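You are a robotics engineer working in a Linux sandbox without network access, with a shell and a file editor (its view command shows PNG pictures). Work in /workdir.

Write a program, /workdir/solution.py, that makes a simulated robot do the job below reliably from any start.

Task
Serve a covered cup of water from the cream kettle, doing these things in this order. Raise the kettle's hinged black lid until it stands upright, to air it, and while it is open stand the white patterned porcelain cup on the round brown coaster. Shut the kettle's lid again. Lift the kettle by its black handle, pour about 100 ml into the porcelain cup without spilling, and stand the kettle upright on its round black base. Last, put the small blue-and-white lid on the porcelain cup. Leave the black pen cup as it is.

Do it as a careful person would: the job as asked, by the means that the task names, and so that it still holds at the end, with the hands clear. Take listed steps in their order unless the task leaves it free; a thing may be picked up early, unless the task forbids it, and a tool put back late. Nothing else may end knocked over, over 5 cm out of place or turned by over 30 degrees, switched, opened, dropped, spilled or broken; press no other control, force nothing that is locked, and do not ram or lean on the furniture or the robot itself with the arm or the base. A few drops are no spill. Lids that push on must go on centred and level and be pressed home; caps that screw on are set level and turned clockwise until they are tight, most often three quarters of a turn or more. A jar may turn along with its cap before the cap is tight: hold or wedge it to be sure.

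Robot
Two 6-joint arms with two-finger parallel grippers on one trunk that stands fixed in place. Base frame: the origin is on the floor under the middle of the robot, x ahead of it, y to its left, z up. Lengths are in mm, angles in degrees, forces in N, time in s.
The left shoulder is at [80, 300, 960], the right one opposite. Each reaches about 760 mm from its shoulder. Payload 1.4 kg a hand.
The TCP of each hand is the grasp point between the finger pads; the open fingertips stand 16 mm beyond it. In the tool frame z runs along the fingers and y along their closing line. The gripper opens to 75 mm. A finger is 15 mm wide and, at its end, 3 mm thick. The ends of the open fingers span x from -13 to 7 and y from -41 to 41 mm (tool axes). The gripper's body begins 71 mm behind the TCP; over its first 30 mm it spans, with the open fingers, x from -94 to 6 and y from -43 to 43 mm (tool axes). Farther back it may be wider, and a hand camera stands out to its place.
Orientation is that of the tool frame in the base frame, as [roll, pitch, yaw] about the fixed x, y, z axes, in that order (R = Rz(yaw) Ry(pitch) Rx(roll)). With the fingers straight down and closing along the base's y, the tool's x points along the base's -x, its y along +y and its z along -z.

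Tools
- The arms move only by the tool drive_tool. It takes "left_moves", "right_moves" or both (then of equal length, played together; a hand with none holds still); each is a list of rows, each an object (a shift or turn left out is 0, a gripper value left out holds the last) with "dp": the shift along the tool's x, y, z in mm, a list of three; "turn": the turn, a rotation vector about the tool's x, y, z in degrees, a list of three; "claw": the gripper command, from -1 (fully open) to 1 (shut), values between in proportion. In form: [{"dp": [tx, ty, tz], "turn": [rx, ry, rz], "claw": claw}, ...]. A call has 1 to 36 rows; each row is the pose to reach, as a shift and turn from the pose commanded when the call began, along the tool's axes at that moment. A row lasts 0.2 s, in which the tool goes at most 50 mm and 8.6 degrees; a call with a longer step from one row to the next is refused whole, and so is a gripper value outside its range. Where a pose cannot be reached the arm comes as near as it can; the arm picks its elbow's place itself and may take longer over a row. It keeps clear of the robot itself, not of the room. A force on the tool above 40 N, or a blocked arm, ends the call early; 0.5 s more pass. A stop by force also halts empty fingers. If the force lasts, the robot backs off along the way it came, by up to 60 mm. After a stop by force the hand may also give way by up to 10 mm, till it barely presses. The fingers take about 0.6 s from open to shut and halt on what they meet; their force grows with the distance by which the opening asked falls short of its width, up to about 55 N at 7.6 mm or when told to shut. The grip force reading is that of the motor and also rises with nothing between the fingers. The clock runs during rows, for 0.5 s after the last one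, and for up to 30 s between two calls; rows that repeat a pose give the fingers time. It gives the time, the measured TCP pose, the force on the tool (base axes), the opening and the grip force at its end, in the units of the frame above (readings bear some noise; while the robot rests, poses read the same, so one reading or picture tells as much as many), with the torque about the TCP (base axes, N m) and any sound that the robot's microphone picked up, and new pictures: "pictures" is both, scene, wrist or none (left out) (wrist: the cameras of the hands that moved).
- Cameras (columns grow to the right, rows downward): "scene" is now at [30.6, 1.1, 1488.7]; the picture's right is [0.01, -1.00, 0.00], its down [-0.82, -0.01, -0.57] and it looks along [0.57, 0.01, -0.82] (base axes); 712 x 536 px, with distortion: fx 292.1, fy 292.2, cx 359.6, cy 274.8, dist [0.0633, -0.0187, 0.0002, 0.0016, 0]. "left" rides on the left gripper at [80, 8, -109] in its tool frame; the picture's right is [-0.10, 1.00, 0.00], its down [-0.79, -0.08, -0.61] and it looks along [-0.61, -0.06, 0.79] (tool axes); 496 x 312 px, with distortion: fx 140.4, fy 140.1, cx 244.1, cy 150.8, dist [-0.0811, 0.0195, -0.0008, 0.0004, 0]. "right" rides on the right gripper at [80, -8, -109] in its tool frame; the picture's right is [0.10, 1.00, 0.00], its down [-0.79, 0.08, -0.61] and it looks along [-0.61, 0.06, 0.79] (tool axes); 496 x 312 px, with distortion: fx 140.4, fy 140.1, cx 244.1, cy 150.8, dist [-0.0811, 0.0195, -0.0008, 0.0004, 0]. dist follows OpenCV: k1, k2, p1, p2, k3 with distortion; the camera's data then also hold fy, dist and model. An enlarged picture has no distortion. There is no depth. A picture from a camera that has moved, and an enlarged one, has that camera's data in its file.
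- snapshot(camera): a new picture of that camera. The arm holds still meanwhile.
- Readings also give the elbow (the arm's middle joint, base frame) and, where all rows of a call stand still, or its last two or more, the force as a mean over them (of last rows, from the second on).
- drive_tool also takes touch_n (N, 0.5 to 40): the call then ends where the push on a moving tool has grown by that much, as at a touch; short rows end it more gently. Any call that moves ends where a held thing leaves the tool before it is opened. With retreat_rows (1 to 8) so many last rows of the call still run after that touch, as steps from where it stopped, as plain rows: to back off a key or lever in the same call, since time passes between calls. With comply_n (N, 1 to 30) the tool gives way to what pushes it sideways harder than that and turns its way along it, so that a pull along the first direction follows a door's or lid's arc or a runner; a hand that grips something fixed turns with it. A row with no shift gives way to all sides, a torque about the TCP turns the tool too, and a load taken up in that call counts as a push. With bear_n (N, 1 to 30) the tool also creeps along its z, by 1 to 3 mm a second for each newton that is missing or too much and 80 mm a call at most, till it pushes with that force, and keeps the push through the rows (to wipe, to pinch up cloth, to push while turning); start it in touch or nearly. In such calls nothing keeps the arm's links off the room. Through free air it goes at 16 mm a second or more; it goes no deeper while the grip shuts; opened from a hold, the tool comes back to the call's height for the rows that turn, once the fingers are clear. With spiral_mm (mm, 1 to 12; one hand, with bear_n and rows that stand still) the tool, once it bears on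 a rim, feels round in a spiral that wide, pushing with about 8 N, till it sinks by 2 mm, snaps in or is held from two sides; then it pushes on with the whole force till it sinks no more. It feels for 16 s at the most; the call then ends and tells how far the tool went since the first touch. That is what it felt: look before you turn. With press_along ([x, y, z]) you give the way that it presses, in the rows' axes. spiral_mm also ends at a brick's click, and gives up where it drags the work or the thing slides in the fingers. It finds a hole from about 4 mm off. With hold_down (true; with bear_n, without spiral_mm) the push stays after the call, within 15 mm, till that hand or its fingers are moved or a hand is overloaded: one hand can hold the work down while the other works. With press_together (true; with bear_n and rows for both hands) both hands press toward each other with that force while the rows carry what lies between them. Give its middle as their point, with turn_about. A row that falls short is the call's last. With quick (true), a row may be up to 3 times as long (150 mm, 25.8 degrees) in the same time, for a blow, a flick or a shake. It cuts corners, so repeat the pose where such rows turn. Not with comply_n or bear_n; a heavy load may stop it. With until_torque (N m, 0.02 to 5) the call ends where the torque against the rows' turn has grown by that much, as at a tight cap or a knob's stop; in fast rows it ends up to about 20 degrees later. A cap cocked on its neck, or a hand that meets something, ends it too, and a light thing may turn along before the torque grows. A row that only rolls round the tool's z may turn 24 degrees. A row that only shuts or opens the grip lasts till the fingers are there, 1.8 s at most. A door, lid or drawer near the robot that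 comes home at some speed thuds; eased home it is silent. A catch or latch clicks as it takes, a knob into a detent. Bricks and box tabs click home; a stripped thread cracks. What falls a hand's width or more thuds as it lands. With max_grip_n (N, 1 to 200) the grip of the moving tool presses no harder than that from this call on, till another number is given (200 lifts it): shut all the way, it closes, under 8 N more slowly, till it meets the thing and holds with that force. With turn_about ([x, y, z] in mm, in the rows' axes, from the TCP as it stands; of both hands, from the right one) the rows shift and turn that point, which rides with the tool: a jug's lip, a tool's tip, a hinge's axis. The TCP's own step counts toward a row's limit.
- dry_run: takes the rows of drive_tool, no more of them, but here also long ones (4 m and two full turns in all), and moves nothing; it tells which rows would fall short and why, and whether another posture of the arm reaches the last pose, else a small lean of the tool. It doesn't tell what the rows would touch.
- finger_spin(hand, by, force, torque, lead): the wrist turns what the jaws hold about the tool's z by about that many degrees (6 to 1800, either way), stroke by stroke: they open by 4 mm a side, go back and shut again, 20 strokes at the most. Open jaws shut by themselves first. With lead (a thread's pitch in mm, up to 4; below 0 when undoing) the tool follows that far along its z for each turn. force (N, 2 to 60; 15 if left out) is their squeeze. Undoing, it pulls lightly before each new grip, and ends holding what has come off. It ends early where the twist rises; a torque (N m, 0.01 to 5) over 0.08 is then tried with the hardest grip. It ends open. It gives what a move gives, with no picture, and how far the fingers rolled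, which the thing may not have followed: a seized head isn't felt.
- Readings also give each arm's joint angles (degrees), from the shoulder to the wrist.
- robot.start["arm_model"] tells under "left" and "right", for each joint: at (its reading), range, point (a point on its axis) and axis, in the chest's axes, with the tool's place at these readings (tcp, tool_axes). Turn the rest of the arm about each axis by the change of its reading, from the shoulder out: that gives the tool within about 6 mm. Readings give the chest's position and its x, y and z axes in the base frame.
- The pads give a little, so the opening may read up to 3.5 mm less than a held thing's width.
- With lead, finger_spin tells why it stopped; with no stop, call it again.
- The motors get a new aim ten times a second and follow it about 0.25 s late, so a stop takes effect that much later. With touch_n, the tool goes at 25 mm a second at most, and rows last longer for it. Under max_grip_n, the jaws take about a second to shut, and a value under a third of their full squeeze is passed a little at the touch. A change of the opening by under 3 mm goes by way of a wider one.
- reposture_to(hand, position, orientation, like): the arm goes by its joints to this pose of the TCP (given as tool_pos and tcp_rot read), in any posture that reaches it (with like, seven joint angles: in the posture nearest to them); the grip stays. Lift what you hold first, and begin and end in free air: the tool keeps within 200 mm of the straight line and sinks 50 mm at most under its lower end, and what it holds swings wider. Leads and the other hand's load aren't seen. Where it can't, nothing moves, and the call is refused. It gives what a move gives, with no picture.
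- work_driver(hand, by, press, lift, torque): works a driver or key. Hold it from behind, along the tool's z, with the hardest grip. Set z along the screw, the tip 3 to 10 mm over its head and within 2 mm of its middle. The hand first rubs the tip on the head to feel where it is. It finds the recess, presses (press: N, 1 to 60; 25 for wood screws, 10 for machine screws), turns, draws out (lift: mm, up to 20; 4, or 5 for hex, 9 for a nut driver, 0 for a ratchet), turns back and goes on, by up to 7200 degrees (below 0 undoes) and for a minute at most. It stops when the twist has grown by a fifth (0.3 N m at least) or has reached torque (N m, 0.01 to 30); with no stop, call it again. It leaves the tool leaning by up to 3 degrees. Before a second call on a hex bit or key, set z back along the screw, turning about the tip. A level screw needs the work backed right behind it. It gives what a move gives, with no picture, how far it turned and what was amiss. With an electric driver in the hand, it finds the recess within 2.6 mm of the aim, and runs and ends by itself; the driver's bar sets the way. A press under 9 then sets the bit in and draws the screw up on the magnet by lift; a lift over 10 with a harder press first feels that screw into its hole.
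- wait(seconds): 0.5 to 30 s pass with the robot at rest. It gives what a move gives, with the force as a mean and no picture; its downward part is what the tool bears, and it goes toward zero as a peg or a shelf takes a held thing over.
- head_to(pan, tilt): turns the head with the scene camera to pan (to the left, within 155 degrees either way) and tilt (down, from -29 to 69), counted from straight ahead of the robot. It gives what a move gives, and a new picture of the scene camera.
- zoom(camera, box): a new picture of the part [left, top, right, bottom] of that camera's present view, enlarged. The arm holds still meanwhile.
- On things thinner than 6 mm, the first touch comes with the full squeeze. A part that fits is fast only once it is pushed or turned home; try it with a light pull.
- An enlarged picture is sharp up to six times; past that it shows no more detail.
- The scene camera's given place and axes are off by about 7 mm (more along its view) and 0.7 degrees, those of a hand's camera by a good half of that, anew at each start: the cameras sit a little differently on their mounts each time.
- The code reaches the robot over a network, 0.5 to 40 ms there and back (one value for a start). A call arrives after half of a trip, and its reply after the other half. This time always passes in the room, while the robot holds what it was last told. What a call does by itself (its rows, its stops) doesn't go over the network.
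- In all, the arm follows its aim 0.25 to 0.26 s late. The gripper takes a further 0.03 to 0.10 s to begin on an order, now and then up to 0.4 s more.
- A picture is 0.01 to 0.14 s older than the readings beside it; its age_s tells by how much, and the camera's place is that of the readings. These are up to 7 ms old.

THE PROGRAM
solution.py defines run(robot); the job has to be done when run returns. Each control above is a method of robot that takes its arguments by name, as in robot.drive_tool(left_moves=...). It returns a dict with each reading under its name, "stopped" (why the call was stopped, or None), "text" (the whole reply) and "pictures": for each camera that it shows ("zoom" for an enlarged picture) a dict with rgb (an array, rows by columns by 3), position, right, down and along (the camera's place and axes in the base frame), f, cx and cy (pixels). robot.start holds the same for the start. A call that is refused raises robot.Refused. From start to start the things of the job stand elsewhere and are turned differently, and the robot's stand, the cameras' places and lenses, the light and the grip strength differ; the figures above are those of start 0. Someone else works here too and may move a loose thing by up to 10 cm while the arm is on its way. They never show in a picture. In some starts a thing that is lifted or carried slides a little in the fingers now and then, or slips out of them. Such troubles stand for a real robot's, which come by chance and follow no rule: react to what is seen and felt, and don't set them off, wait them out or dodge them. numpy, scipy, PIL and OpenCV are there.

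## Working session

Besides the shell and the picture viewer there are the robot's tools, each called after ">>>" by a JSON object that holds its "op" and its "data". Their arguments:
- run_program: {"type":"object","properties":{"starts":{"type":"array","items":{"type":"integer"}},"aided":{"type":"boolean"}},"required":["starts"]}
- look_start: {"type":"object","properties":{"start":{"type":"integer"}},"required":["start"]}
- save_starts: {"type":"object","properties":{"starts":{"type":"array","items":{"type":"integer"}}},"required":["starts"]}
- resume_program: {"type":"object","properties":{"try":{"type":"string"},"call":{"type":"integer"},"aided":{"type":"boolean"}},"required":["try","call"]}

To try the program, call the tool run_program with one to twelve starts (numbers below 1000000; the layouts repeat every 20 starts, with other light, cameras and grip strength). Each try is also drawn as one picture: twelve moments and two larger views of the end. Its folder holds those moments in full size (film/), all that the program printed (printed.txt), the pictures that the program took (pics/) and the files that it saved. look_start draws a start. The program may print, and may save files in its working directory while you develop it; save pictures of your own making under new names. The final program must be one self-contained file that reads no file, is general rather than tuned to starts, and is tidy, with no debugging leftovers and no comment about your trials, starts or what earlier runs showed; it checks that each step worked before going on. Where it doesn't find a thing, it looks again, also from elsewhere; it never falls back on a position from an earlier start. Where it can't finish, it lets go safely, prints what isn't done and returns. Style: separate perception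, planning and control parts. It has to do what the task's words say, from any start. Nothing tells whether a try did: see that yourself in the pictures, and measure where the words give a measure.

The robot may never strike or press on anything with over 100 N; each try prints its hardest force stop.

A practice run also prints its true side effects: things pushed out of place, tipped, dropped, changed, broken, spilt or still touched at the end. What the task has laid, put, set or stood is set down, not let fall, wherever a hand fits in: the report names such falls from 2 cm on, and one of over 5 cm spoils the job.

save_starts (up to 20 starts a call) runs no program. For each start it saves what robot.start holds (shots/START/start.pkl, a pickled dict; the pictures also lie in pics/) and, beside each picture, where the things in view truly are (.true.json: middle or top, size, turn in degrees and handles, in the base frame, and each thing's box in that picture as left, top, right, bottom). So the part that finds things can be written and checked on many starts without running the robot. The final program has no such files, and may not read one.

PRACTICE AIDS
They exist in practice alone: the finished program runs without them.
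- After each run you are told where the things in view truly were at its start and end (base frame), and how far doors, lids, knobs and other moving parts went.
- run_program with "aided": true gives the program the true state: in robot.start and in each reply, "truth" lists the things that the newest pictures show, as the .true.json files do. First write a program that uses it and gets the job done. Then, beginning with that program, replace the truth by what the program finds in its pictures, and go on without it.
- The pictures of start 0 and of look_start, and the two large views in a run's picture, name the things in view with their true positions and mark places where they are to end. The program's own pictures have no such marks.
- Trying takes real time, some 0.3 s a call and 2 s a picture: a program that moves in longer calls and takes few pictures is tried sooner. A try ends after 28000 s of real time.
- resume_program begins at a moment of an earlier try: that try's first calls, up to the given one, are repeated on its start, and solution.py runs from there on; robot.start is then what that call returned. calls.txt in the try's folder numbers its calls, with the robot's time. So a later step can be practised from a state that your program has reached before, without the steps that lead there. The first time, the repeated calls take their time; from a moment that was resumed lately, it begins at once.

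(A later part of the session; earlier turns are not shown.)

```bash
cd /workdir && cat src/a_geometry.py src/b_shapes.py src/d_planning.py
```

```text
"""Serve a covered cup of water from the kettle.

The parts, in order: geometry, the known shapes, perception, planning, control, and the job itself.
Lengths are in mm, angles in degrees and forces in N, in the robot's base frame unless noted.
"""
from collections import Counter
from contextlib import suppress
from itertools import product
from typing import Callable, NamedTuple

import cv2
import numpy as np
from scipy.spatial.transform import Rotation


class Trouble(Exception):
    """A step did not go as planned."""


# ======================================================================================
# Geometry
# ======================================================================================

X, Y, UP = np.eye(3)
SIDES = ("left", "right")
norm = np.linalg.norm


def other_side(side):
    return SIDES[1 - SIDES.index(side)]


def unit(v):
    return v / norm(v, axis=-1, keepdims=True)


def matrix(turn):
    return cv2.Rodrigues(np.radians(np.asarray(turn, float)))[0]


def turn_of(R):
    return Rotation.from_matrix(R).as_rotvec(degrees=True)


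def rot(axis, angle):
    return matrix(axis * angle)


def sin(angle):
    return np.sin(np.radians(angle))


def cos(angle):
    return np.cos(np.radians(angle))


def flat(bearing):
    """Level unit vectors at these bearings."""
    return np.stack([cos(bearing), sin(bearing), np.zeros(np.shape(bearing))], -1)


def bearing_of(v):
    return np.degrees(np.arctan2(v[1], v[0]))


def angle_between(a, b):
    return np.degrees(np.arccos(np.clip(a @ b, -1, 1)))


def apart(a, b):
    """Level distance between two points."""
    return norm((a - b)[..., :2], axis=-1)


class Pose(NamedTuple):
    p: np.ndarray
    R: np.ndarray = np.eye(3)

    def __matmul__(self, other):
        return Pose(self.at(other.p), self.R @ other.R)

    def at(self, points):
        return np.asarray(points, float) @ self.R.T + self.p

    def inverse(self):
        return Pose(-self.R.T @ self.p, self.R.T)

    def shifted(self, shift):
        return Pose(self.p + shift, self.R)

    def backed(self, distance):
        return self.shifted(-distance * self.R[:, 2])

    def turned(self, R, centre):
        return Pose(centre + R @ (self.p - centre), R @ self.R)

    def gap(self, other):
        """Distance and angle to another pose."""
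        return norm(other.p - self.p), norm(turn_of(other.R @ self.R.T))

    def towards(self, other, part):
        turn = turn_of(other.R @ self.R.T)
        return Pose(self.p + part * (other.p - self.p), matrix(part * turn) @ self.R)

    def squared(self):
        """With the rounding errors taken out of its axes."""
        return Pose(self.p, matrix(turn_of(self.R)))

    def upright(self):
        return Pose(self.p, rot(UP, bearing_of(self.R[:, 1]) - 90))


def subdivide(poses, step, turn):
    """The way through these poses, without the first, in steps of limited length and angle."""
    way = []
    for a, b in zip(poses, poses[1:]):
        distance, angle = a.gap(b)
        count = int(max(distance / step, angle / turn)) + 1
        way += [a.towards(b, (i + 1) / count) for i in range(count)]
    return way


def tool_axes(heading, pitch, roll=0.0):
    """Fingers along a heading and pitched down; with no roll they close level, camera below."""
    return rot(UP, heading) @ rot(Y, pitch + 90) @ rot(UP, roll)


class Chain:
    """Kinematics of one arm: azimuth, shoulder, elbow, wrist pitch, wrist yaw, roll."""

    UPPER, FORE, LINK, HAND, OFFSET, NECK, BEND = 264.0, 252.2, 74.0, 166.3, 44.0, 20.0, 13.8
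    LOW = np.array([-148, -88, 2, -88, -88, -118.0])
    HIGH = np.array([148, 118, 175, 88, 88, 118.0])

    def __init__(self, side):
        self.sign = 1 if side == "left" else -1
        self.root = np.array([60.0, 300.0 * self.sign, 960.0])

    def solve(self, pose):
        """Joint angles for a tool pose, and the room (mm) that is left to the arm's limits."""
        x, z = pose.R[:, 0], pose.R[:, 2]
        wrist = pose.p - self.OFFSET * x - self.HAND * z - self.root
        azimuth = bearing_of(wrist)
        out = flat(azimuth)
        link = np.degrees(np.arctan2(z @ out, z[2])) % 360
        a, b = wrist @ out - self.NECK - self.LINK * sin(link), wrist[2] - self.LINK * cos(link)
        span = np.hypot(a, b)
        fold = (span ** 2 - self.UPPER ** 2 - self.FORE ** 2) / (2 * self.UPPER * self.FORE)
        fold = np.degrees(np.arccos(np.clip(fold, -1, 1)))
        lean = np.arctan2(self.FORE * sin(fold), self.UPPER + self.FORE * cos(fold))
        shoulder, elbow = np.degrees(np.arctan2(a, b) - lean), fold + self.BEND
        plain = cos(link) * out - sin(link) * UP
        roll = np.degrees(np.arctan2(-pose.R[:, 1] @ plain, x @ plain))
        yaw = 90 - angle_between(z, flat(azimuth + 90))
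        q = np.array([azimuth, shoulder, elbow, link - shoulder - elbow, yaw, roll])
        return q, min(self.UPPER + self.FORE - span, 2 * (q - self.LOW).min(), 2 * (self.HIGH - q).min())

    def joints(self, pose):
        return self.solve(pose)[0]

    def room(self, pose):
        return self.solve(pose)[1]

    def skeleton(self, q):
        """Shoulder, elbow, wrist pitch joint and wrist yaw joint."""
        out = flat(q[0])
        slopes = np.array([90, q[1], q[1] + q[2] - self.BEND, q[1:4].sum()])[:, None]
        lengths = np.array([self.NECK, self.UPPER, self.FORE, self.LINK])[:, None]
        return self.root + np.cumsum(lengths * (sin(slopes) * out + cos(slopes) * UP), axis=0)

    def pose(self, q):
        R = rot(UP, q[0]) @ rot(Y, q[1:4].sum()) @ rot(X, -q[4]) @ rot(UP, q[5])
        return Pose(self.skeleton(q)[-1] + R @ [self.OFFSET, 0, self.HAND], R)

    def torques(self, q, weight, centre):
        """Joint torques (N m) that hold a weight whose centre is given in the tool frame."""
        shoulder, elbow, pitch, yaw = self.skeleton(q)
        pose, across = self.pose(q), flat(q[0] + 90)
        axes = np.array([UP, across, across, across, -rot(across, q[1:4].sum()) @ flat(q[0]), pose.R[:, 2]])
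        levers = pose.at(centre) - np.array([self.root, shoulder, elbow, pitch, yaw, yaw])
        return weight * np.cross(axes, levers)[:, 2] / 1000


CHAINS = {side: Chain(side) for side in SIDES}


# ======================================================================================
# The known shapes. A thing's frame has its origin at the middle of its foot; the
# kettle's x axis points to its spout.
# ======================================================================================

DESK = 780.0
CUP_RADIUS, CUP_BORE, CUP_HEIGHT = 37.75, 33.6, 85.0
CUP_LID_RADIUS, CUP_LID_HEIGHT = 39.8, 32.0
COASTER_RADIUS, COASTER_HEIGHT = 63.5, 8.0
BASE_RADIUS, BASE_HEIGHT, BASE_FLOOR = 90.4, 22.0, 16.5
PEN_CUP_RADIUS, PEN_CUP_HEIGHT = 36.0, 106.0
KETTLE_RADIUS = 78.0
LIP = np.array([77.0, 0.0, 194.0])
HINGE = np.array([-62.0, 0.0, 199.0])
KNOB = np.array([12.6, 0.0, 221.8])
TOP_BAR = np.array([-75.0, 0.0, 178.0])
LID_OPEN = 82.0

# What each thing is to be stood on, with that support's radius and height, and how far off centre will do.
SUPPORTS = {"cup": ("coaster", COASTER_RADIUS, COASTER_HEIGHT, 18),
            "kettle": ("base", BASE_RADIUS, BASE_FLOOR, 12),
            "cup lid": ("cup", CUP_RADIUS, CUP_HEIGHT, 6)}

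# Upright cylinders (x, y, radius, height) that enclose each standing thing.
POSTS = {
    "kettle": [(0, 0, 80, 90), (0, 0, 72, 165), (0, 0, 64, 204), (13, 0, 13, 228), (66, 0, 14, 196),
               (-92, 0, 14, 191), (-122, 0, 16, 182), (-50, 88, 20, 30)],
    "cup": [(0, 0, 39, CUP_HEIGHT)],
    "cup lid": [(0, 0, 40, 18), (0, 0, 10, CUP_LID_HEIGHT)],
    "coaster": [(0, 0, COASTER_RADIUS, COASTER_HEIGHT)],
    "base": [(0, 0, BASE_RADIUS, BASE_HEIGHT)],
    "pen cup": [(0, 0, 38, PEN_CUP_HEIGHT)],
}
OPEN_LID_POSTS = [(-62, 0, 40, 300), (-52, 45, 20, 300), (-52, -45, 20, 300)]


def ring(radius, height, count):
    return flat(np.arange(count) * 360 / count) * radius + height * UP


def balls(points, radius):
    return np.column_stack([points, np.broadcast_to(radius, len(points))])


def placed(pose, shape):
    return balls(pose.at(shape[:, :3]), shape[:, 3])


# Balls (x, y, z, radius) that fill whatever moves.
BALLS = {
    "kettle": np.vstack([[(0, 0, 78, 74), (0, 0, 138, 67), (62, 0, 184, 14), (13, 0, 220, 13),
                          (-55, 92, 24, 16), (-120, 0, 60, 20), (-122, 0, 110, 18), (-115, 0, 160, 22)],
                         balls(ring(64, 14, 12), 14), balls(ring(48, 190, 10), 14)]),
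    "cup": np.vstack([[(0, 0, 46, 38)], balls(ring(20, 8, 6), 8), balls(ring(30, 77, 8), 8)]),
    "cup lid": np.vstack([[(0, 0, 16, 16)], balls(ring(31, 9, 14), 9), balls(ring(19, 11, 8), 9)]),
}
FINGERS = np.array([(x, sign * y, z, r) for sign in (1, -1)
                    for x, y, z, r in ((0, 22, 8, 8), (-12, 24, -16, 18), (-32, 26, -48, 28))])
PALM = np.array([(-64, 28, -86, 34), (-64, -28, -86, 34), (-22, 28, -86, 32), (-22, -28, -86, 32),
                 (-44, 0, -122, 38), (-44, 0, -166, 42), (-88, 0, -166, 36)], float)


def camera_mount(side):
    return np.array([80.0, 8.0 * CHAINS[side].sign, -109.0])


def hand_balls(side):
    """The gripper's body and the camera on its stalk."""
    return np.vstack([PALM, balls(camera_mount(side) - np.outer((70, 52, 34, 18, 0), X), (8, 8, 8, 8, 19))])


def arm_balls(side, pose):
    """The whole arm but for its fingers. The forearm starts from the far end of a block at the elbow."""
    chain = CHAINS[side]
    q = chain.joints(pose)
    shoulder, elbow, pitch, yaw = chain.skeleton(q)
    block = pitch - 245 * (sin(q[1] + q[2]) * flat(q[0]) + cos(q[1] + q[2]) * UP)
    parts = np.linspace(0.15, 0.85, 6)[:, None]
    return np.vstack([placed(pose, hand_balls(side)),
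                      balls([shoulder, elbow, block, pitch, (pitch + yaw) / 2], [55, 60, 64, 42, 40]),
                      balls(shoulder + parts * (elbow - shoulder), 40),
                      balls(block + parts * (pitch - block), np.linspace(44, 36, 6))])


def hidden(eye, points, shape):
    """Which of the points these balls hide from the eye."""
    sight = eye - points
    offset = shape[None, :, :3] - points[:, None]
    part = np.clip(np.einsum("pbk,pk->pb", offset, sight) / (sight ** 2).sum(1)[:, None], 0, 1)
    return (norm(offset - part[..., None] * sight[:, None], axis=2) < shape[:, 3]).any(1)


def lid_pose(kettle, angle):
    """The kettle's frame, carried along with its lid when that is raised."""
    return kettle @ Pose(np.zeros(3)).turned(rot(Y, -angle), HINGE)


class Scene(NamedTuple):
    """Where the things stand, how far the kettle's lid is raised, and where the head is."""
    things: dict
    lid_angle: float
    eye: np.ndarray

    def frame(self, name):
        return lid_pose(self.things["kettle"], self.lid_angle) if name == "kettle lid" else self.things[name]

    def having(self, name, pose):
        return self._replace(things={**self.things, name: pose})

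    def without(self, name):
        return self._replace(things={other: pose for other, pose in self.things.items() if other != name})

    def shifted(self, shift):
        return self._replace(things={name: pose.shifted(shift) for name, pose in self.things.items()})

    def under(self, point, name):
        """What the named thing would rest on at this point; None is the desk."""
        support, radius, _, _ = SUPPORTS[name]
        return support if support in self.things and apart(point, self.things[support].p) < radius else None

    def seat(self, name):
        """Where the named thing's foot belongs."""
        support, _, height, _ = SUPPORTS[name]
        return self.things[support].p + height * UP

    def seated(self, name):
        """Whether the head sees the thing at its seat. It judges directions better than distances."""
        support, _, _, tolerance = SUPPORTS[name]
        if name not in self.things or support not in self.things:
            return False
        sight, seat = self.things[name].p - self.eye, self.seat(name) - self.eye
        return norm(sight * seat[2] / sight[2] - seat) < tolerance and abs(sight[2] - seat[2]) < 20


# ======================================================================================
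# Planning
# ======================================================================================

PARKED = {side: Pose(np.array([240.0, 390.0 * chain.sign, 1030.0]), tool_axes(20 * chain.sign, 70))
          for side, chain in CHAINS.items()}
LOOKOUTS = {side: Pose(np.array([500.0, 340.0 * chain.sign, 1100.0]), tool_axes(-40 * chain.sign, 45))
            for side, chain in CHAINS.items()}
TRUNK = (0, 0, 130, 2000)
LOW_CARRY, KETTLE_CARRY = (20, 35, 60, 110, 135), (46, 75, 125)  # heights to choose from


class Room:
    """What one arm has to keep clear of."""

    def __init__(self, scene, side, target=None, held=None):
        self.side, self.chain = side, CHAINS[side]
        self.wrist_sag = 18 if held == "kettle" else 0  # degrees of the joint's range that the load takes up
        other = PARKED[other_side(side)].p
        posts = [(TRUNK, None), ((other[0] - 20, other[1], 100, 2000), None)]
        for name, pose in scene.things.items():
            raised = OPEN_LID_POSTS if name == "kettle" and scene.lid_angle > 10 else []
            for x, y, radius, height in POSTS[name] + raised if name != held else []:
                centre = pose.at([x, y, height])
                posts.append(((centre[0], centre[1], radius, centre[2]), name))
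        self.posts = np.array([post for post, _ in posts], float)
        self.others = self.posts[[name is None or name != target for _, name in posts]]

    @staticmethod
    def gap(shape, posts):
        across = apart(shape[:, None], posts[None]) - posts[:, 2]
        above = shape[:, 2:3] - posts[:, 3]
        gaps = np.where((across > 0) & (above > 0), np.hypot(across, above), np.maximum(across, above))
        return (gaps - shape[:, 3:]).min(initial=np.inf)

    def margin(self, hand, load=None):
        """The least room (mm) to the arm's limits and to the things around; load is in the tool frame."""
        joints, reach = self.chain.solve(hand)
        reach = min(reach, 8 * (joints[3] - self.chain.LOW[3] - self.wrist_sag))
        if reach < 0:
            return reach - 100
        body = arm_balls(self.side, hand)
        tips = placed(hand, FINGERS if load is None else np.vstack([FINGERS, load]))
        return min(3 + reach / 1.5, (body[:, 2] - body[:, 3]).min() - DESK,
                   self.gap(body[body[:, 0] > 170], self.posts), self.gap(tips, self.others))

    def least(self, hands, load=None):
        least = np.inf
        for hand in hands:
            least = min(least, self.margin(hand, load))
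            if least < 0:
                break
        return least


def merit(option):
    """Of an option (margin, cost, plan): room counts up to 30 mm, its first half twice, and the cost is taken off."""
    return min(option[0], 30) + min(option[0] - 15, 0) - option[1]


def best(options, what):
    options = [option for option in options if option[0] > 3]
    if not options:
        raise Trouble(f"there is no way to {what}")
    return max(options, key=merit)[2]


def free_way(room, start, end):
    """A way for the empty hand, even in the joints, with a high stop if need be."""
    def through(stops):
        way = []
        for a, b in zip(stops, stops[1:]):
            qa, qb = room.chain.joints(a), room.chain.joints(b)
            count = int(max(a.gap(b)[0] / 30, abs(qb - qa).max() / 5)) + 1
            way += [room.chain.pose(qa + (qb - qa) * (i + 1) / count) for i in range(count)]
        return way

    def raised(pose, rise, pull):
        return pose.shifted(rise * UP - pull * flat(bearing_of(pose.p - room.chain.root)))

    wanted = min(30, room.margin(start), room.margin(end)) - 3
    found = []
    for rise, pull in sorted(product((0, 60, 130, 200), (0, 70, 140)), key=sum):
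        high = [raised(start, rise, pull), raised(end, rise, pull)]
        for stops in [high[:1], high[1:], high] if rise + pull else [[]]:
            if all(room.chain.room(stop) > 0 for stop in stops):
                way = through([start] + stops + [end])
                found.append((room.least(way), way))
                if found[-1][0] >= wanted:
                    return way
    return max(found, key=lambda option: option[0])[1]


def carry_way(room, name, start, end, hand_for):
    """Poses of a held thing from start to end: upright, as low as may be, and round what is in the way."""
    load = placed(hand_for(start).inverse() @ start, BALLS[name])
    across, heights = flat(bearing_of(end.p - start.p) + 90), KETTLE_CARRY if name == "kettle" else LOW_CARRY
    swerves, options = (0, 40, -40, 80, -80, 130, -130, 200, -200), []
    for cost, height, first, second in sorted((h / 4 + (abs(a) + abs(b) + abs(a - b)) / 80, h, a, b)
                                              for h, a, b in product(heights, swerves, swerves)):
        if any(option[0] > 3 and merit(option) > 30 - cost for option in options):
            break
        a, b = (pose.shifted((max(DESK + height, start.p[2], end.p[2]) - pose.p[2]) * UP) for pose in (start, end))
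        stops = [start, a, a.towards(b, 0.25).shifted(first * across), a.towards(b, 0.75).shifted(second * across), b, end]
        if name == "kettle":
            cost += max(overreach(room.side, stop) - overreach(room.side, end) for stop in stops[2:]) / 3
        options.append((room.least(map(hand_for, subdivide(stops[1:-1], 30, 10)), load), cost, stops))
    return best(options, f"carry the {name}")


def overreach(side, kettle):
    """How much farther out the kettle is than the shoulder can raise it with ease."""
    return max(0, apart(kettle.p, CHAINS[side].root) - 670)


def lift_goal(room, name, start, hand_for):
    """Where a thing is first lifted to. From afar the kettle is drawn in as well, as far as there is room."""
    if name != "kettle":
        return start.shifted(LOW_CARRY[0] * UP)
    load = placed(hand_for(start).inverse() @ start, BALLS[name])
    inward = overreach(room.side, start) * flat(bearing_of(room.chain.root - start.p))
    part = next((part for part in (1, 0.7, 0.4) if room.margin(hand_for(start.shifted(part * inward)), load) > 10), 0)
    return start.shifted(part * inward + KETTLE_CARRY[0] * UP)


class Grasp(NamedTuple):
    side: str
    grip: Pose  # the hand in the thing's frame
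    approach: np.ndarray  # from there to where the hand waits, in the hand's frame
    target: str
    turn: np.ndarray = np.eye(3)  # that a round thing is to have where it is set down

    def is_like(self, other):
        return (self.side, self.target) == (other.side, other.target) and self.grip.gap(other.grip)[1] < 9

    def at(self, thing):
        return thing @ self.grip

    def before(self, thing):
        return self.at(thing) @ Pose(self.approach)


def within_reach(grasp, planned, seen):
    """The hand at the grasp on the thing as it is seen; turned as seen too, as far as the arm allows."""
    aligned = grasp.at(seen)
    plain = Pose(aligned.p, grasp.at(planned).R)
    hands = [aligned.towards(plain, part) for part in (0, 0.5, 1)]
    hands += [plain.turned(rot(unit(np.cross(plain.R[:, 2], UP)), rise), plain.p) for rise in (3, 6)]
    return max(hands, key=lambda hand: min(CHAINS[grasp.side].room(hand), 8))


def knob_grasps(scene):
    """Take the knob of the kettle's lid from the side, so that the hand mostly rolls with the lid."""
    kettle, options = scene.things["kettle"], []
    for side, hand, slant, pitch in product(SIDES, (1, -1), range(-30, 31, 5), (2, 6, 15)):
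        room = Room(scene._replace(lid_angle=0), side, "kettle")
        grip = Pose(KNOB + (pitch / 5 - 3) * UP, tool_axes(-hand * (90 - slant), pitch)).backed(4)
        grasp = Grasp(side, grip, 15 * grip.R[2] - 60 * UP, "kettle lid")
        lids = [lid_pose(kettle, angle) for angle in (0, 30, 60, LID_OPEN + 3)]
        margin = room.least([grasp.at(lid) for lid in lids] + [grasp.before(lid) for lid in lids[::3]])
        cost = abs(slant) / 5 + pitch / 5 + max(strain(side, grasp.at(lid)) for lid in lids[::3])
        options.append((margin, cost, grasp))
    return options


def strain(side, hand):
    """A cost for a bent wrist and a long reach."""
    joints, room = CHAINS[side].solve(hand)
    return abs(joints[4]) / 20 + apart(hand.p, CHAINS[side].root) / 200 + max(0, 25 - room)


def transfer_grasps(scene, name, grips, approach):
    """Grasps that take a round thing to its seat; it may be turned about the upright on the way."""
    thing, goal, options = Pose(scene.things[name].p), scene.seat(name), []
    for side in SIDES:
        pick, place = Room(scene, side, name), Room(scene, side, scene.under(goal, name), name)
        root = CHAINS[side].root
        for grip, cost in grips:
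            def choose(room, point):
                choices = []
                for turn in range(-45, 46, 15):
                    R = rot(UP, bearing_of(point - root) + turn)
                    hand = Pose(point, R) @ grip
                    margin = room.least([hand, hand @ Pose(approach(grip)), hand.shifted(45 * UP)])
                    choices.append((min(margin, 30) - abs(turn) / 10, margin, R))
                return max(choices, key=lambda choice: choice[0])
            first, last = choose(pick, thing.p), choose(place, goal)
            grasp = Grasp(side, Pose(np.zeros(3), first[2]) @ grip, approach(grip), name, last[2] @ first[2].T)
            margin = min(first[1], last[1])
            cost += min(margin, 30) - min(first[0], last[0]) + strain(side, grasp.at(thing))
            options.append((margin, cost, grasp))
    return options


def cup_grasps(scene):
    """Pinch the cup's wall at its rim, since the cup is wider than the gripper opens."""
    grips = []
    for pitch, hand in product((25, 30, 35, 42, 50, 60), (1, -1)):
        depth = min(6, pitch / 2 - 12)
        point = np.array([0, hand * (CUP_RADIUS + CUP_BORE) / 2, CUP_HEIGHT - depth])
        grips.append((Pose(point, tool_axes(0, pitch)), (60 - pitch) / 3))
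    return transfer_grasps(scene, "cup", grips, lambda grip: 35 * grip.R[2] - 35 * UP)


def cup_lid_grasps(scene):
    """Take the cup's lid by its knob with the fingertips."""
    grips = []
    for pitch in (35, 45, 55, 68):
        R = tool_axes(0, pitch)
        grips.append((Pose(CUP_LID_HEIGHT * UP - R @ [-3, 0, 6], R), (68 - pitch) / 4))
    return transfer_grasps(scene, "cup lid", grips, lambda grip: 15 * grip.R[2] - 30 * UP)


def pouring(cup, bearing, tilt):
    """The kettle's pose at a tilt: the lip nears the cup as the foot swings up behind."""
    R = rot(UP, bearing) @ rot(Y, tilt)
    lip = cup.p - np.interp(tilt, (0, 30, 60, 72), (75, 62, 26, 16)) * flat(bearing)
    lip[2] = max(cup.p[2] + CUP_HEIGHT + 26, DESK + 52 + LIP[2] * cos(tilt))
    return Pose(lip - R @ LIP, R)


def pourer_balls(side, hand, kettle):
    return np.vstack([arm_balls(side, hand), placed(hand, FINGERS), placed(kettle, BALLS["kettle"])])


def view_into_cup(eye, cup, shape):
    """How much of the cup's far wall is seen past these balls, from 0 to 1."""
    wall = cup.p + CUP_BORE * flat(bearing_of(cup.p - eye) + np.arange(-50, 51, 10)) + 45 * UP
    return 1 - hidden(eye, wall, shape + (0, 0, 0, 6)).mean()


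def pour_options(scene, side, hand_for):
    room, cup = Room(scene, side, "cup", "kettle"), scene.things["cup"]
    for bearing in range(-180, 180, 10):
        poses = [pouring(cup, bearing, tilt) for tilt in (84, 0, 15, 30, 45, 60, 94)]
        hands = [hand_for(pose) for pose in poses]
        margin = room.least(hands, placed(hands[0].inverse() @ poses[0], BALLS["kettle"]))
        if margin > 3:
            blind = max(0, 0.7 - view_into_cup(scene.eye, cup, pourer_balls(side, hands[0], poses[0])))
            yield margin, 25 * blind + 2 * strain(side, hands[0]), bearing


def stand_options(scene, side, hand_for, spot):
    room = Room(scene, side, scene.under(spot, "kettle"), "kettle")
    for bearing in range(-180, 180, 10):
        kettle = Pose(spot, rot(UP, bearing))
        hand = hand_for(kettle)
        margin = min(room.least([hand, hand.shifted(45 * UP)], placed(hand.inverse() @ kettle, BALLS["kettle"])),
                     room.margin(hand.backed(85)))
        yield margin, strain(side, hand) - min(room.chain.room(hand), 70) / 10, kettle


def plan_watch(scene, side, pourer):
    """A pose from which the free hand's camera looks into the cup; pourer lists the other's balls at each tilt."""
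    room, cup, others, options = Room(scene, side), scene.things["cup"], np.vstack(pourer), []
    axes = np.array([tool_axes(bearing_of(cup.p - room.chain.root) + turn, pitch, roll) for turn, pitch, roll
                     in product(range(-60, 61, 20), range(10, 80, 15), range(-100, 101, 20))])
    for bearing, slope, distance in product(range(0, 360, 10), (48, 54), (230, 280, 340)):
        sight = -cos(slope) * flat(bearing) - sin(slope) * UP
        eye = cup.p + CUP_HEIGHT * UP - distance * sight
        view = view_into_cup(eye, cup, pourer[0])
        x, y, z = (sight @ axes).T
        for R in axes[(view > 0.7) & (-0.35 * z < x) & (x < -0.05 * z) & (abs(y) < z)]:
            hand = Pose(eye - R @ camera_mount(side), R)
            margin = room.margin(hand)
            if margin > 0:
                shape = np.vstack([arm_balls(side, hand), placed(hand, FINGERS)])
                gap = (norm(shape[:, None, :3] - others[:, :3], axis=2) - shape[:, 3:] - others[:, 3]).min()
                options.append((min(margin, gap - 30), distance / 30 + 8 * abs(sight @ R[:, 1]) - 20 * view, hand))
    return best(options, "watch the cup")


def plan_pour(scene, side, hand_for):
    """The bearing to pour along, and where the free hand is to watch from (None if the head sees enough)."""
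    cup, free = scene.things["cup"], other_side(side)
    for margin, _, bearing in sorted(pour_options(scene, side, hand_for), key=merit, reverse=True):
        poses = [pouring(cup, bearing, tilt) for tilt in (84, 60, 30, 0)]
        pourer = [pourer_balls(side, hand_for(pose), pose) for pose in poses]
        if view_into_cup(scene.eye, cup, pourer[0]) > 0.6:
            return bearing, None
        with suppress(Trouble):
            return bearing, plan_watch(scene.having("kettle", poses[-1]), free, pourer)
    raise Trouble("there is no way to pour")


def handle_grasps(scene, pour):
    """Take the handle's top bar from the side, one finger under it, so that nothing hangs on friction."""
    kettle, options = scene.things["kettle"], []
    for side, hand, slant in product(SIDES, (1, -1), (2, 12)):
        grip = Pose(TOP_BAR, tool_axes(-hand * (90 - slant), 0, hand * 90)).backed(slant / 3 - 1.5)
        grasp = Grasp(side, grip, -85 * UP, "kettle")
        margin = Room(scene, side, "kettle").least([grasp.at(kettle), grasp.before(kettle)])
        if margin < 0:
            continue
        cost = slant / 2 + strain(side, grasp.at(kettle)) + 2 * max(0, overreach(side, kettle) - 75)
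        later = [pour_options(scene, side, grasp.at)] if pour else []
        later += [stand_options(scene, side, grasp.at, scene.seat("kettle"))] if "base" in scene.things else []
        for choices in later:
            room, price, _ = max(choices, key=merit, default=(-1, 0, None))
            margin, cost = min(margin, room), cost + price
        options.append((margin, cost, grasp))
    return options
```

```bash
cd /workdir && cat src/c1_outlines.py src/c2_fitting.py src/c3_eyes.py
```

```text
# ======================================================================================
# Perception, first part: the outlines that the shapes show to a camera
# ======================================================================================

PALE, DARK, TAN, STARK = range(4)  # tones; the last is dark against a warm or bright ground


class Outline(NamedTuple):
    """Points on the edges of a shape, unit normals that point off it across the sight, and its tone there."""
    points: np.ndarray
    normals: np.ndarray
    tones: np.ndarray

    def only(self, chosen):
        return Outline(*(part[chosen] for part in self))

    def placed(self, pose):
        return Outline(pose.at(self.points), self.normals @ pose.R.T, self.tones)


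def joined(*outlines):
    return Outline(*map(np.concatenate, zip(*outlines)))


def along(corners, lengths, spacing):
    """Pairs of neighbouring places at even spacing along a line."""
    marks = np.append(0, np.cumsum(lengths))
    count = int(marks[-1] / spacing) + 1
    places = (np.arange(count) + 0.5) * marks[-1] / count
    return [np.column_stack([np.interp(places + nudge, marks, c) for c in corners.T]) for nudge in (-0.2, 0.2)]


def edge(eye, behind, ahead, tone):
    """The edge that runs from behind to ahead with the shape on its left, as the eye sees it."""
    points = (behind + ahead) / 2
    return Outline(points, unit(np.cross(ahead - behind, eye - points)), np.full(len(points), tone))


def line(eye, corners, tone, spacing=5.0):
    corners = np.array(corners, float)
    return edge(eye, *along(corners, norm(np.diff(corners, axis=0), axis=1), spacing), tone)


def lathe(eye, profile, tone, spacing=5.0):
    """The outline of a shape turned about z, from its (radius, height) going up. Open ends show their near arc."""
    profile = np.array(profile, float)
    (radius, height), (flare, rise) = profile[:-1].T, np.diff(profile, axis=0).T
    grazing = (radius + flare / np.maximum(rise, 1e-6) * (eye[2] - height)) / max(norm(eye[:2]), 1e-6)
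    angles = np.concatenate([[0], np.repeat(np.degrees(np.arccos(np.clip(grazing, -1, 1))), 2), [0]])
    path = np.column_stack([np.repeat(profile, 2, axis=0), angles])
    steps = np.diff(path, axis=0)
    ends = along(path, norm(steps[:, :2], axis=1) + path[1:, 0] * np.radians(abs(steps[:, 2])), spacing)
    shown = (ends[0][:, 2] % 180 != 0) & (ends[1][:, 2] % 180 != 0)
    right, left = ([end[shown, :1] * flat(bearing_of(eye) + side * end[shown, 2]) + end[shown, 1:2] * UP
                    for end in ends] for side in (1, -1))
    return joined(edge(eye, *right, tone), edge(eye, *left[::-1], tone))


def tube(eye, corners, radius, tone):
    middle = line(eye, corners, tone)
    sight = eye - middle.points
    toward = radius * sight / (sight ** 2).sum(1, keepdims=True)
    sides = [unit(side * middle.normals + toward) for side in (1, -1)]
    return joined(*(Outline(middle.points + radius * normals, normals, middle.tones) for normals in sides))


BODY = np.array([(78.4, 16.3), (78.4, 24), (76, 50), (70.5, 100), (64.1, 160), (59.2, 192.5)])
HANDLE = [(-66, 177.2), (-92, 179.7), (-102.4, 178.4), (-112.3, 173.2), (-119.4, 165), (-122.2, 152), (-127.1, 76),
          (-126, 63.8), (-119.2, 51.7), (-106.8, 44), (-80.3, 37)]
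GAUGE = [(68, 33.7), (88, 33.7), (88, 144.7), (68, 144.7), (68, 33.7)]  # bearing and height on the body
PROFILES = {
    "kettle": (PALE, 9, BODY),
    "cup": (PALE, 4, [(0, 0), (27.3, 0), (34.2, 14), (37, 24), (CUP_RADIUS, CUP_HEIGHT), (0, CUP_HEIGHT)]),
    "cup lid": (PALE, 3, [(0, 3), (39.3, 3), (39.5, 7.4), (25, 14.8), (6, 18.8), (0, 18.8)]),
    "coaster": (TAN, 5, [(COASTER_RADIUS - 0.1, COASTER_HEIGHT - 0.1), (COASTER_RADIUS, COASTER_HEIGHT),
                         (0, COASTER_HEIGHT)]),
    "base": (STARK, 6, [(0, 0), (88, 0), (BASE_RADIUS, BASE_HEIGHT), (0, BASE_HEIGHT)]),
    "pen cup": (DARK, 6, [(0, 6), (33, 6), (PEN_CUP_RADIUS, PEN_CUP_HEIGHT), (0, PEN_CUP_HEIGHT)]),
}
FINGER_EDGE = np.array([(6, 15.6, -32), (6, 9.8, -20), (6, 4.7, 0), (6, 2.7, 13.7), (6, 0, 13.7),
                        (-5.8, 0, 13.7), (-23.8, 0, -10), (-35, 0, -28)])


def fingers_outline(eye, width):
    finger = FINGER_EDGE + width / 2 * Y
    return joined(line(eye, finger, DARK, 2.5), line(eye, finger[::-1] * (1, -1, 1), DARK, 2.5))


def finger_balls(width):
    """The fingers, closely filled, to tell what they hide."""
    filling = ((1, 1.5, 10, 5), (0, 3, -1, 6), (-2, 5, -14, 9), (-5, 8, -30, 13), (-8, 12, -52, 20),
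               (-12, 1, 2, 4), (-20, 3, -12, 6), (-30, 6, -30, 9))
    return np.array([(x, side * (y + width / 2), z, radius) for x, y, z, radius in filling for side in (1, -1)])


def body_radius(height):
    return np.interp(height, BODY[:, 1], BODY[:, 0])


def unhidden(eye, outline):
    """Without the points that the kettle's body hides."""
    ray = outline.points + np.array([3, 8, 16, 28, 45, 70, 100])[:, None, None] * unit(eye - outline.points)
    inside = (norm(ray[..., :2], axis=2) < body_radius(ray[..., 2]) - 1.5) & (abs(ray[..., 2] - 100) < 99)
    return outline.only(~inside.any(0))


def lid_outline(eye, angle):
    """The kettle's lid and its knob, in the kettle's frame."""
    frame = lid_pose(Pose(np.zeros(3)), angle)
    local = frame.inverse().at(eye)
    plate = lathe(local, [(0, 196), (58.4, 196), (58.4, 201), (51.4, 203.5), (0, 205.5)], DARK)
    head = lathe(local - KNOB, [(0, -5.2), (7.3, -5.2), (11.3, -2.2), (11.3, 2.2), (7.3, 5.2), (0, 5.2)], DARK, 2.5)
    return unhidden(eye, joined(plate.only(plate.points[:, 0] < 36), head.placed(Pose(KNOB))).placed(frame))


def kettle_outline(eye, lid_angle):
    body, foot = lathe(eye, BODY, PALE), lathe(eye, [(0, 0), (76.2, 0), BODY[0]], DARK)
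    spout = (body.points[:, 0] > 42) & (body.points[:, 2] > 160)
    gauge = line(eye, [body_radius(z) * flat(bearing) + z * UP for bearing, z in GAUGE], DARK)
    handle = tube(eye, [(x, 0, z) for x, z in HANDLE], 11, DARK)
    return joined(body.only(~spout), foot.only(foot.points[:, 2] < 15), unhidden(eye, joined(gauge, handle)),
                  lid_outline(eye, lid_angle))


def near_arc(eye, radius, height):
    return line(eye, radius * flat(bearing_of(eye) + np.arange(-60, 61, 10)) + height * UP, PALE, 4)


def mouth_outline(eye):
    """The cup's rim, which is lit more brightly than the walls beside it."""
    inner = line(eye, ring(CUP_BORE, CUP_HEIGHT, 40)[np.arange(40, -1, -1) % 40], PALE, 4)
    rim = joined(inner, near_arc(eye, CUP_RADIUS, CUP_HEIGHT))
    return rim.only(unit(eye - rim.points)[:, 2] > 0.2)


def round_outline(eye, name):
    tone, spacing, profile = PROFILES[name]
    return lathe(eye, profile, tone, spacing)


def cup_lid_outline(eye):
    """The knob and the upper edge of the brim stand out from the dome only from near by."""
    dome = round_outline(eye, "cup lid")
    if norm(eye) > 350:
        return dome
    knob = lathe(eye, [(5.5, 22), (8.5, CUP_LID_HEIGHT), (0, CUP_LID_HEIGHT)], PALE, 1.5)
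    return joined(dome.only(~hidden(eye, dome.points, np.array([(0, 0, 28, 9.5)]))), knob, near_arc(eye, 39.2, 7.4))


def shape_of(name, lid_angle=0.0):
    """A function that gives a thing's outline in its own frame, for an eye given in that frame."""
    if name == "kettle":
        return lambda eye: kettle_outline(eye, lid_angle)
    if name == "cup":
        return lambda eye: joined(round_outline(eye, name), mouth_outline(eye))
    if name == "cup lid":
        return cup_lid_outline
    return lambda eye: round_outline(eye, name)


# ======================================================================================
# Perception, second part: fitting outlines to pictures
# ======================================================================================

class View:
    """A picture with its camera, and the balls that stand in the way of its sight."""

    def __init__(self, picture, shift=0.0):
        self.rgb = np.asarray(picture["rgb"], np.float32)
        self.eye = np.array(picture["position"], float) + shift
        self.axes = np.array([picture[key] for key in ("right", "down", "along")], float)
        self.focal = np.array([picture["f"], picture.get("fy", picture["f"])], float)
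        self.centre = np.array([picture["cx"], picture["cy"]], float)
        self.radial = picture.get("dist", (0, 0))[:2]
        self.size, self.blockers, self.blurs = np.array(self.rgb.shape[1::-1]), np.zeros((0, 4)), {}

    def project(self, points):
        local = (points - self.eye) @ self.axes.T
        plane = local[..., :2] / np.maximum(local[..., 2:], 1)
        square = np.minimum((plane ** 2).sum(-1, keepdims=True), 5)
        return self.centre + self.focal * plane * (1 + square * (self.radial[0] + square * self.radial[1]))

    def frames(self, points):
        pixels = self.project(points)
        return ((pixels > 1) & (pixels < self.size - 2)).all(-1)

    def shows(self, points):
        return self.frames(points) & ~hidden(self.eye, points, self.blockers)

    def grain(self, point):
        """The size of a pixel at this point."""
        return max((point - self.eye) @ self.axes[2], 1) / self.focal[0]

    def blurred(self, pixels):
        level = round(2 * np.log2(np.clip(pixels, 0.5, 16)))
        if level not in self.blurs:
            self.blurs[level] = cv2.GaussianBlur(self.rgb, (0, 0), 2 ** (level / 2))
        return self.blurs[level]

    def colours(self, image, points):
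        """Of a two-dimensional array of points."""
        return cv2.remap(image, self.project(points).astype(np.float32), None, cv2.INTER_LINEAR,
                         borderMode=cv2.BORDER_REPLICATE)


def ramp(value, zero, one):
    return np.clip((value - zero) / (one - zero), 0, 1)


def edge_strength(inner, outer, tones):
    """From 0 to 1: how well a pair of colours fits an edge with a tone on its inner side. Tones go by column."""
    red, green, blue = np.moveaxis(inner + 8, -1, 0)
    change = np.log((inner + 20) / (outer + 20))
    rise = change[..., 2]
    fall = np.log((outer.max(-1) + 20) / (inner.max(-1) + 20))
    pale = ramp(blue / red, 0.4, 0.6) * ramp(blue, 35, 70) * np.maximum(rise, norm(change, axis=-1) / 5)
    dark = ramp(inner.max(-1), 130, 80) * fall
    tan = ramp(abs(green / red - 0.64), 0.22, 0.12) * ramp(red, 70, 110) * 2.5 * norm(change, axis=-1)
    stark = dark * ramp(2 * outer[..., 0] - outer[..., 2], 60, 95)
    strength = np.maximum(np.choose(tones, (pale, dark, tan, stark)), 0)
    return strength / (strength + 0.25)


def match(view, outline, shifts, reach):
    """How well the outline matches at each of these shifts, judged by the colours within reach of it."""
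    if len(outline.points) < 8:
        return np.zeros(len(shifts))
    grain = view.grain(outline.points[0])
    image, offsets = view.blurred(reach / grain / 2), max(reach, 1.2 * grain) * outline.normals
    inner, outer = (view.colours(image, shifts[:, None] + outline.points + side * offsets) for side in (-1, 1))
    return edge_strength(inner, outer, outline.tones).mean(1)


def find_edges(view, outline, reach):
    """How far along its normal each point's edge lies, and how strong that is."""
    grain = view.grain(outline.points.mean(0))
    step = max(reach / 12, 0.6 * grain)
    count = int(reach / step) + 4
    offsets = step * np.arange(-count, count + 1)
    colours = view.colours(view.blurred(step / grain), outline.points + offsets[:, None, None] * outline.normals)
    offsets = offsets[2:-2, None]
    strength = edge_strength(colours[:-4], colours[4:], outline.tones)
    steep = norm(colours[1:-3] - colours[3:-1], axis=-1)
    peak = (steep[1:-1] >= steep[:-2]) & (steep[1:-1] > steep[2:])
    worth = peak * strength[1:-1] * np.exp(-0.5 * (offsets[1:-1] / max(reach, 2 * step)) ** 2)
    row, column = worth.argmax(0) + 1, np.arange(len(outline.points))
    before, here, after = (steep[row + k, column] for k in (-1, 0, 1))
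    part = np.clip(0.5 * (after - before) / np.maximum(2 * here - before - after, 1e-6), -0.5, 0.5)
    return offsets[row, 0] + part * step, strength[row, column] * peak[row - 1, column]


class Fit(NamedTuple):
    score: float  # the share of the outline in sight that lies on an edge of the picture
    pose: Pose
    share: float  # of the whole outline that is in sight


def in_sight(view, shape, pose):
    outline = shape(pose.inverse().at(view.eye)).placed(pose)
    return outline.only(view.shows(outline.points))


def refine(view, shape, pose, prior, spread, reaches):
    """Pull a pose on to the picture's edges. It is expected within spread (3 shifts, 3 turns) of the prior."""
    stiffness = np.diag(1 / np.square(np.multiply(spread, [1, 1, 1] + [np.pi / 180] * 3)))
    for reach in reaches:
        outline = in_sight(view, shape, pose)
        if len(outline.points) < 12:
            return Fit(0.0, pose, 0.0)
        found, strength = find_edges(view, outline, reach)
        centre = outline.points.mean(0)
        slopes = np.hstack([outline.normals, np.cross(outline.points - centre, outline.normals)])
        back = np.append(prior.at(pose.inverse().at(centre)) - centre, np.radians(turn_of(prior.R @ pose.R.T)))
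        noise, step = max(0.5, 0.5 * view.grain(centre)), np.zeros(6)
        for width in np.geomspace(reach, max(reach / 4, noise), 4):
            weights = strength / (1 + ((found - slopes @ step) / width) ** 2) ** 2 / (3 * width) ** 2
            step = np.linalg.solve(slopes.T * weights @ slopes + stiffness, slopes.T @ (weights * found) + stiffness @ back)
        pose = pose.turned(matrix(np.degrees(step[3:])), centre).shifted(step[:3]).squared()
    near = np.exp(-0.5 * ((found - slopes @ step) / (2 * noise)) ** 2)
    return Fit((near * ramp(strength, 0.1, 0.5)).mean(), pose, len(near) / len(shape(pose.inverse().at(view.eye)).points))


def peaks(scores, places, count, distance):
    """The indices of the best places that lie well apart."""
    chosen, scores = [], scores.copy()
    for _ in range(count):
        chosen.append(scores.argmax())
        scores[norm(places - places[chosen[-1]], axis=1) < distance] = -1
    return chosen


def lock_on(view, shape, guess, leeway, spread):
    """The best fit of a shape that lies up to leeway across the sight from where it is guessed."""
    outline = in_sight(view, shape, guess)
    if len(outline.points) < 12:
        return Fit(0.0, guess, 0.0)
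    sight = unit(outline.points.mean(0) - view.eye)
    across = unit(np.cross(sight, view.axes[1]))
    marks = np.linspace(-leeway, leeway, 2 * int(leeway / 3) + 1)
    shifts = np.array(list(product(marks, marks))) @ [across, np.cross(sight, across)]
    if spread[2] < spread[0] / 3:
        shifts -= shifts[:, 2:] * sight / sight[2]
    scores = match(view, outline, shifts, 3.5)
    reaches = ((20, 14) if leeway > 30 else ()) + (10, 7, 4, 2.5, 2)
    fits = [refine(view, shape, guess.shifted(shifts[k]), guess, spread, reaches) for k in peaks(scores, shifts, 3, 9)]
    return max(fits, key=lambda fit: fit.score)


def scan_desk(view, name, count):
    """The places on the desk where a thing's outline matches best."""
    marks = np.arange(-50, 50, 5.0)
    shifts = np.array(list(product(marks, marks, [0])))
    places, scores = [], []
    for x, y in product(range(330, 950, 100), range(-650, 651, 100)):
        cell = np.array([x, y, DESK])
        outline = round_outline(view.eye - cell, name).placed(Pose(cell))
        if view.frames(cell):
            places.append(cell + shifts)
            scores.append(match(view, outline, shifts, 4))
    places, scores = np.vstack(places), np.concatenate(scores)
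    return places[peaks(scores, places, count, 30)]


def best_bearing(view, place):
    """The pose of the kettle at this place, by where its handle shows."""
    poses = [Pose(place, rot(UP, bearing)) for bearing in range(0, 360, 6)]
    return max(poses, key=lambda pose: match(view, in_sight(view, shape_of("kettle"), pose), np.zeros((1, 3)), 4)[0])


def best_lid_angle(view, kettle):
    def score(angle):
        outline = in_sight(view, lambda eye: lid_outline(eye, angle), kettle)
        return match(view, outline, np.zeros((1, 3)), 1.5)[0]
    return float(max(range(0, 87), key=score))


def water_level(view, cup):
    """The height in the cup at which its far wall turns darker and bluer; 0 where no water shows."""
    eye, heights = cup.inverse().at(view.eye), np.arange(CUP_HEIGHT - 4, 6, -0.25)
    wall = CUP_BORE * flat(bearing_of(-eye) + np.arange(-60, 61, 3)) + heights[:, None, None] * UP
    at_rim = wall + (eye - wall) * (CUP_HEIGHT - wall[..., 2:]) / (eye[2] - wall[..., 2:])
    shown = norm(at_rim[..., :2], axis=-1) < CUP_BORE - 1.5
    shown &= view.shows(cup.at(wall).reshape(-1, 3)).reshape(shown.shape)
    red, _, blue = np.moveaxis(np.log(view.colours(view.blurred(1.5), cup.at(wall)) + 10), -1, 0)
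    dryness = red + 2 * (red - blue)
    falls = np.ma.array(dryness[:-16] - dryness[16:], mask=~(shown[:-16] & shown[16:]))
    scores = np.where(falls.count(1) >= 8, np.ma.median(falls, 1).filled(0), 0)
    row = scores.argmax()
    if scores[row] < 0.25:
        return 0.0
    band = slice(max(row - 4, 0), row + 21)
    steepest = np.gradient(dryness, axis=0)[band].argmin(0)[~np.ma.getmaskarray(falls)[row]]
    return float(np.median(heights[band][steepest]))


def volume_at(level):
    """What the cup holds (ml) when filled to this height."""
    return float(np.interp(level, (8, 14, 24, 38, CUP_HEIGHT), (0, 16, 49, 97.5, 264)))


# ======================================================================================
# Perception, third part: what the job asks of the cameras
# ======================================================================================

SURE = {"kettle": 0.5, "cup": 0.6, "cup lid": 0.65, "coaster": 0.65, "base": 0.45, "pen cup": 0.5}  # least scores
FIXED = 0.01  # a spread that leaves no freedom
DESK_CORNERS = np.array(list(product((420, 950), (-520, 520), [DESK])))


def hull(name, pose, lid_angle=0.0):
    """Points that enclose a thing."""
    posts = POSTS[name] + (OPEN_LID_POSTS if name == "kettle" and lid_angle > 10 else [])
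    return pose.at(np.vstack([ring(radius, z, 8) + (x, y, 0) for x, y, radius, top in posts for z in (0, top)]))


def spread_of(name, shift, turn):
    return (shift, shift, shift, turn, turn, turn if name == "kettle" else FIXED)


def desk_spread(name, camera):
    rise, lean = (10, 0.7) if camera == "scene" else (25, 3)
    return (25, 25, rise, lean, lean, 10 if name == "kettle" else FIXED)


def is_sure(name, fit, strictness=1.0):
    """Whether a fit is good enough; the less of the thing shows, the better that has to fit."""
    return fit.share > 0.15 and fit.score > strictness * (SURE[name] + 0.8 * max(0, 0.45 - fit.share))


class Eyes:
    """The head's camera gives the scene. A hand's camera gives things as that hand's readings would have them."""

    def __init__(self, link):
        self.link = link
        self.pictures = dict(link.reading["pictures"])
        self.starts = {side: link.hand(side) for side in SIDES}
        self.shifts = {camera: np.zeros(3) for camera in self.pictures}  # the errors found in their places

    def turn_head(self, pan, tilt):
        self.pictures["scene"] = self.link.call("head_to", pan=pan, tilt=tilt)["pictures"]["scene"]

    def look(self, camera, points, border):
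        """An enlarged view of these points, with a border in mm."""
        plain, shift = View(self.pictures[camera]), self.shifts[camera]
        seen = np.vstack([points + sign * border * axis for axis in np.eye(3) for sign in (1, -1)])
        if camera != "scene":
            hand = self.link.hand(camera)
            seen, shift = (self.starts[camera] @ hand.inverse()).at(seen), hand.R @ shift
        pixels = plain.project(seen)
        low = np.clip(pixels.min(0), 0, plain.size - 30)
        box = [int(value) for value in (*low, *np.clip(pixels.max(0), low + 30, plain.size))]
        view = View(self.link.call("zoom", camera=camera, box=box)["pictures"]["zoom"], shift)
        view.blockers = np.vstack([self.robot_balls(side, camera) for side in SIDES])
        return view

    def robot_balls(self, side, camera):
        hand = self.link.hand(side)
        fingers = placed(hand, finger_balls(self.link.width(side)))
        return np.vstack([fingers, placed(hand, PALM[2:4]) if side == camera else arm_balls(side, hand)])

    @staticmethod
    def block(view, things, but):
        view.blockers = np.vstack([view.blockers] + [placed(pose, BALLS[name]) for name, pose in things.items()
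                                                     if name in BALLS and name != but])
        return view

    def calibrate(self, side):
        """Find how a hand's camera sits on its mount, from the fingers in its picture."""
        hand, width = self.link.hand(side), self.link.width(side)
        view = self.look(side, hand.at(finger_balls(width)[:8, :3]), 16)
        view.blockers = view.blockers[:0]
        fit = lock_on(view, lambda eye: fingers_outline(eye, width), hand, 9, (4, 4, 4, FIXED, FIXED, FIXED))
        if fit.score > 0.4:
            self.shifts[side] = self.shifts[side] - hand.inverse().at(fit.pose.p)
        return fit.score > 0.4

    # ---- the scene

    def confirm(self, name, guess, scene, camera):
        """The scene with this thing as the camera sees it near the guess, or None if it isn't there."""
        view = self.block(self.look(camera, hull(name, guess, LID_OPEN), 30), scene.things, name)
        spread = desk_spread(name, camera)
        fit = lock_on(view, shape_of(name, scene.lid_angle), guess, 21, spread)
        if name == "kettle":
            scene = scene._replace(lid_angle=best_lid_angle(view, fit.pose))
            fit = refine(view, shape_of(name, scene.lid_angle), fit.pose, guess, spread, (4, 2.5, 2))
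        return scene.having(name, fit.pose.upright()) if is_sure(name, fit) else None

    def search(self, name, scene, camera="scene"):
        """The scene with this thing wherever the camera sees it on the desk, or None."""
        view = self.block(self.look(camera, DESK_CORNERS, 60), scene.things, name)
        guesses = [best_bearing(view, place) if name == "kettle" else Pose(place) for place in scan_desk(view, name, 5)]
        fits = [refine(view, shape_of(name, scene.lid_angle), guess, guess, desk_spread(name, camera), (8, 5, 4, 3))
                for guess in guesses]
        for fit in sorted(fits, key=lambda fit: -fit.score)[:3]:
            found = fit.score > 0.4 and self.confirm(name, fit.pose.upright(), scene, camera)
            if found:
                return found
        return None

    def screened(self, name, scene):
        """Whether the arms or the other things hide this thing's place from the head."""
        view = View(self.pictures["scene"], self.shifts["scene"])
        view.blockers = np.vstack([self.robot_balls(side, "scene") for side in SIDES])
        outline = shape_of(name)(scene.things[name].inverse().at(view.eye)).placed(scene.things[name])
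        return self.block(view, scene.things, name).shows(outline.points).mean() < 0.4

    def find(self, name, scene):
        """The scene brought up to date for this thing, which is left out if it is gone from sight."""
        if name not in scene.things:
            return self.search(name, scene) or scene
        return (self.confirm(name, scene.things[name], scene, "scene") or self.search(name, scene)
                or (scene if self.screened(name, scene) else scene.without(name)))

    def survey(self, scene):
        for name in SURE:
            scene = self.find(name, scene)
        return scene

    def first_survey(self):
        """What the head finds, with its height corrected so that the things stand on the desk."""
        self.turn_head(0, 48)
        scene = self.survey(Scene({}, 0.0, np.array(self.pictures["scene"]["position"], float)))
        error = np.median([pose.p[2] - DESK for pose in scene.things.values()] or [0]) * UP
        self.shifts["scene"] = self.shifts["scene"] - error
        return scene.shifted(-error)

    # ---- what the hands' cameras see

    def search_aside(self, side, name, scene):
        """Like search, with a hand's camera. The kettle, where it is known, ties that view to the head's."""
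        found = self.search(name, scene, side)
        if found is None:
            return scene
        pose = found.things[name]
        if "kettle" in scene.things:
            with suppress(Trouble):
                kettle = scene.things["kettle"]
                pose = kettle @ self.close_up(side, "kettle", kettle, 60, scene.lid_angle).inverse() @ pose
        return found.having(name, Pose(np.append(pose.p[:2], DESK), pose.upright().R))

    def close_up(self, side, name, guess, leeway, lid_angle=0.0, others=None):
        """A standing thing, as a hand's camera sees it near the guess."""
        view = self.block(self.look(side, hull(name, guess, lid_angle), leeway), others or {}, name)
        fit = lock_on(view, shape_of(name, lid_angle), guess, leeway, spread_of(name, leeway, leeway / 5))
        if not is_sure(name, fit, 0.85):
            raise Trouble(f"the {side} hand's camera does not find the {name}")
        return fit.pose

    def grip(self, side, name, grip):
        """The hand's pose in the frame of the small thing that it holds, or None if that isn't seen well."""
        hand = self.link.hand(side)
        guesses = [hand @ other.inverse() for other in slipped_grips(name, grip)]
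        fit = track(self.look(side, hull(name, guesses[0]), 30), name, guesses, 6)
        return fit.pose.inverse() @ hand if is_sure(name, fit, 0.8) else None

    def follow(self, name, guesses, scene):
        """A held thing as the head sees it, or None where too little of it shows. The likeliest guess comes first."""
        view = self.block(self.look("scene", hull(name, guesses[0]), 60), scene.things, name)
        fit = track(view, name, guesses, 18)
        return fit.pose if is_sure(name, fit) else None

    def water(self, camera, cup, others):
        """How much water (ml) the cup holds. Its pose is given as this camera has it."""
        view = self.block(self.look(camera, hull("cup", cup), 9), others, "cup")
        fit = lock_on(view, shape_of("cup"), cup, 9, spread_of("cup", 9, 1))
        if not is_sure("cup", fit, 0.85):
            raise Trouble("the cup is not seen where the water is to go")
        view.blockers = view.blockers[:0]
        return volume_at(water_level(view, fit.pose))


def track(view, name, guesses, leeway):
    """Fit a thing at the first guess; unless that fits well, try the others that match best."""
    shape, spread = shape_of(name), spread_of(name, leeway, 6)
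    fits = [lock_on(view, shape, guesses[0], leeway, spread)]
    if not is_sure(name, fits[0], 1.1):
        shifts = np.array(list(product((-6, 0, 6), repeat=2))) @ view.axes[:2]
        scores = [match(view, in_sight(view, shape, pose), shifts, 4).max() for pose in guesses]
        fits += [lock_on(view, shape, guesses[k], leeway, spread) for k in np.argsort(scores)[-5:]]
    return max(fits, key=lambda fit: fit.score)


def slipped_grips(name, grip):
    """The grip, then where else the hand may be on a thing that has slid in its fingers."""
    if name != "kettle":
        return [grip] + [grip.turned(rot(grip.R[:, 1], turn), grip.p).backed(back)
                         for turn, back in product(range(-40, 41, 10), (0, 6))]
    shifts = [np.array([x, grip.p[1], z]) - grip.p for x, z in [(-78, 178)] + HANDLE[1:6]]
    return [grip] + [grip.turned(rot(Y, nod) @ rot(UP, swing), grip.p).shifted(shift)
                     for shift, nod, swing in product(shifts, range(-70, 51, 10), (-12, 0, 12))]
```

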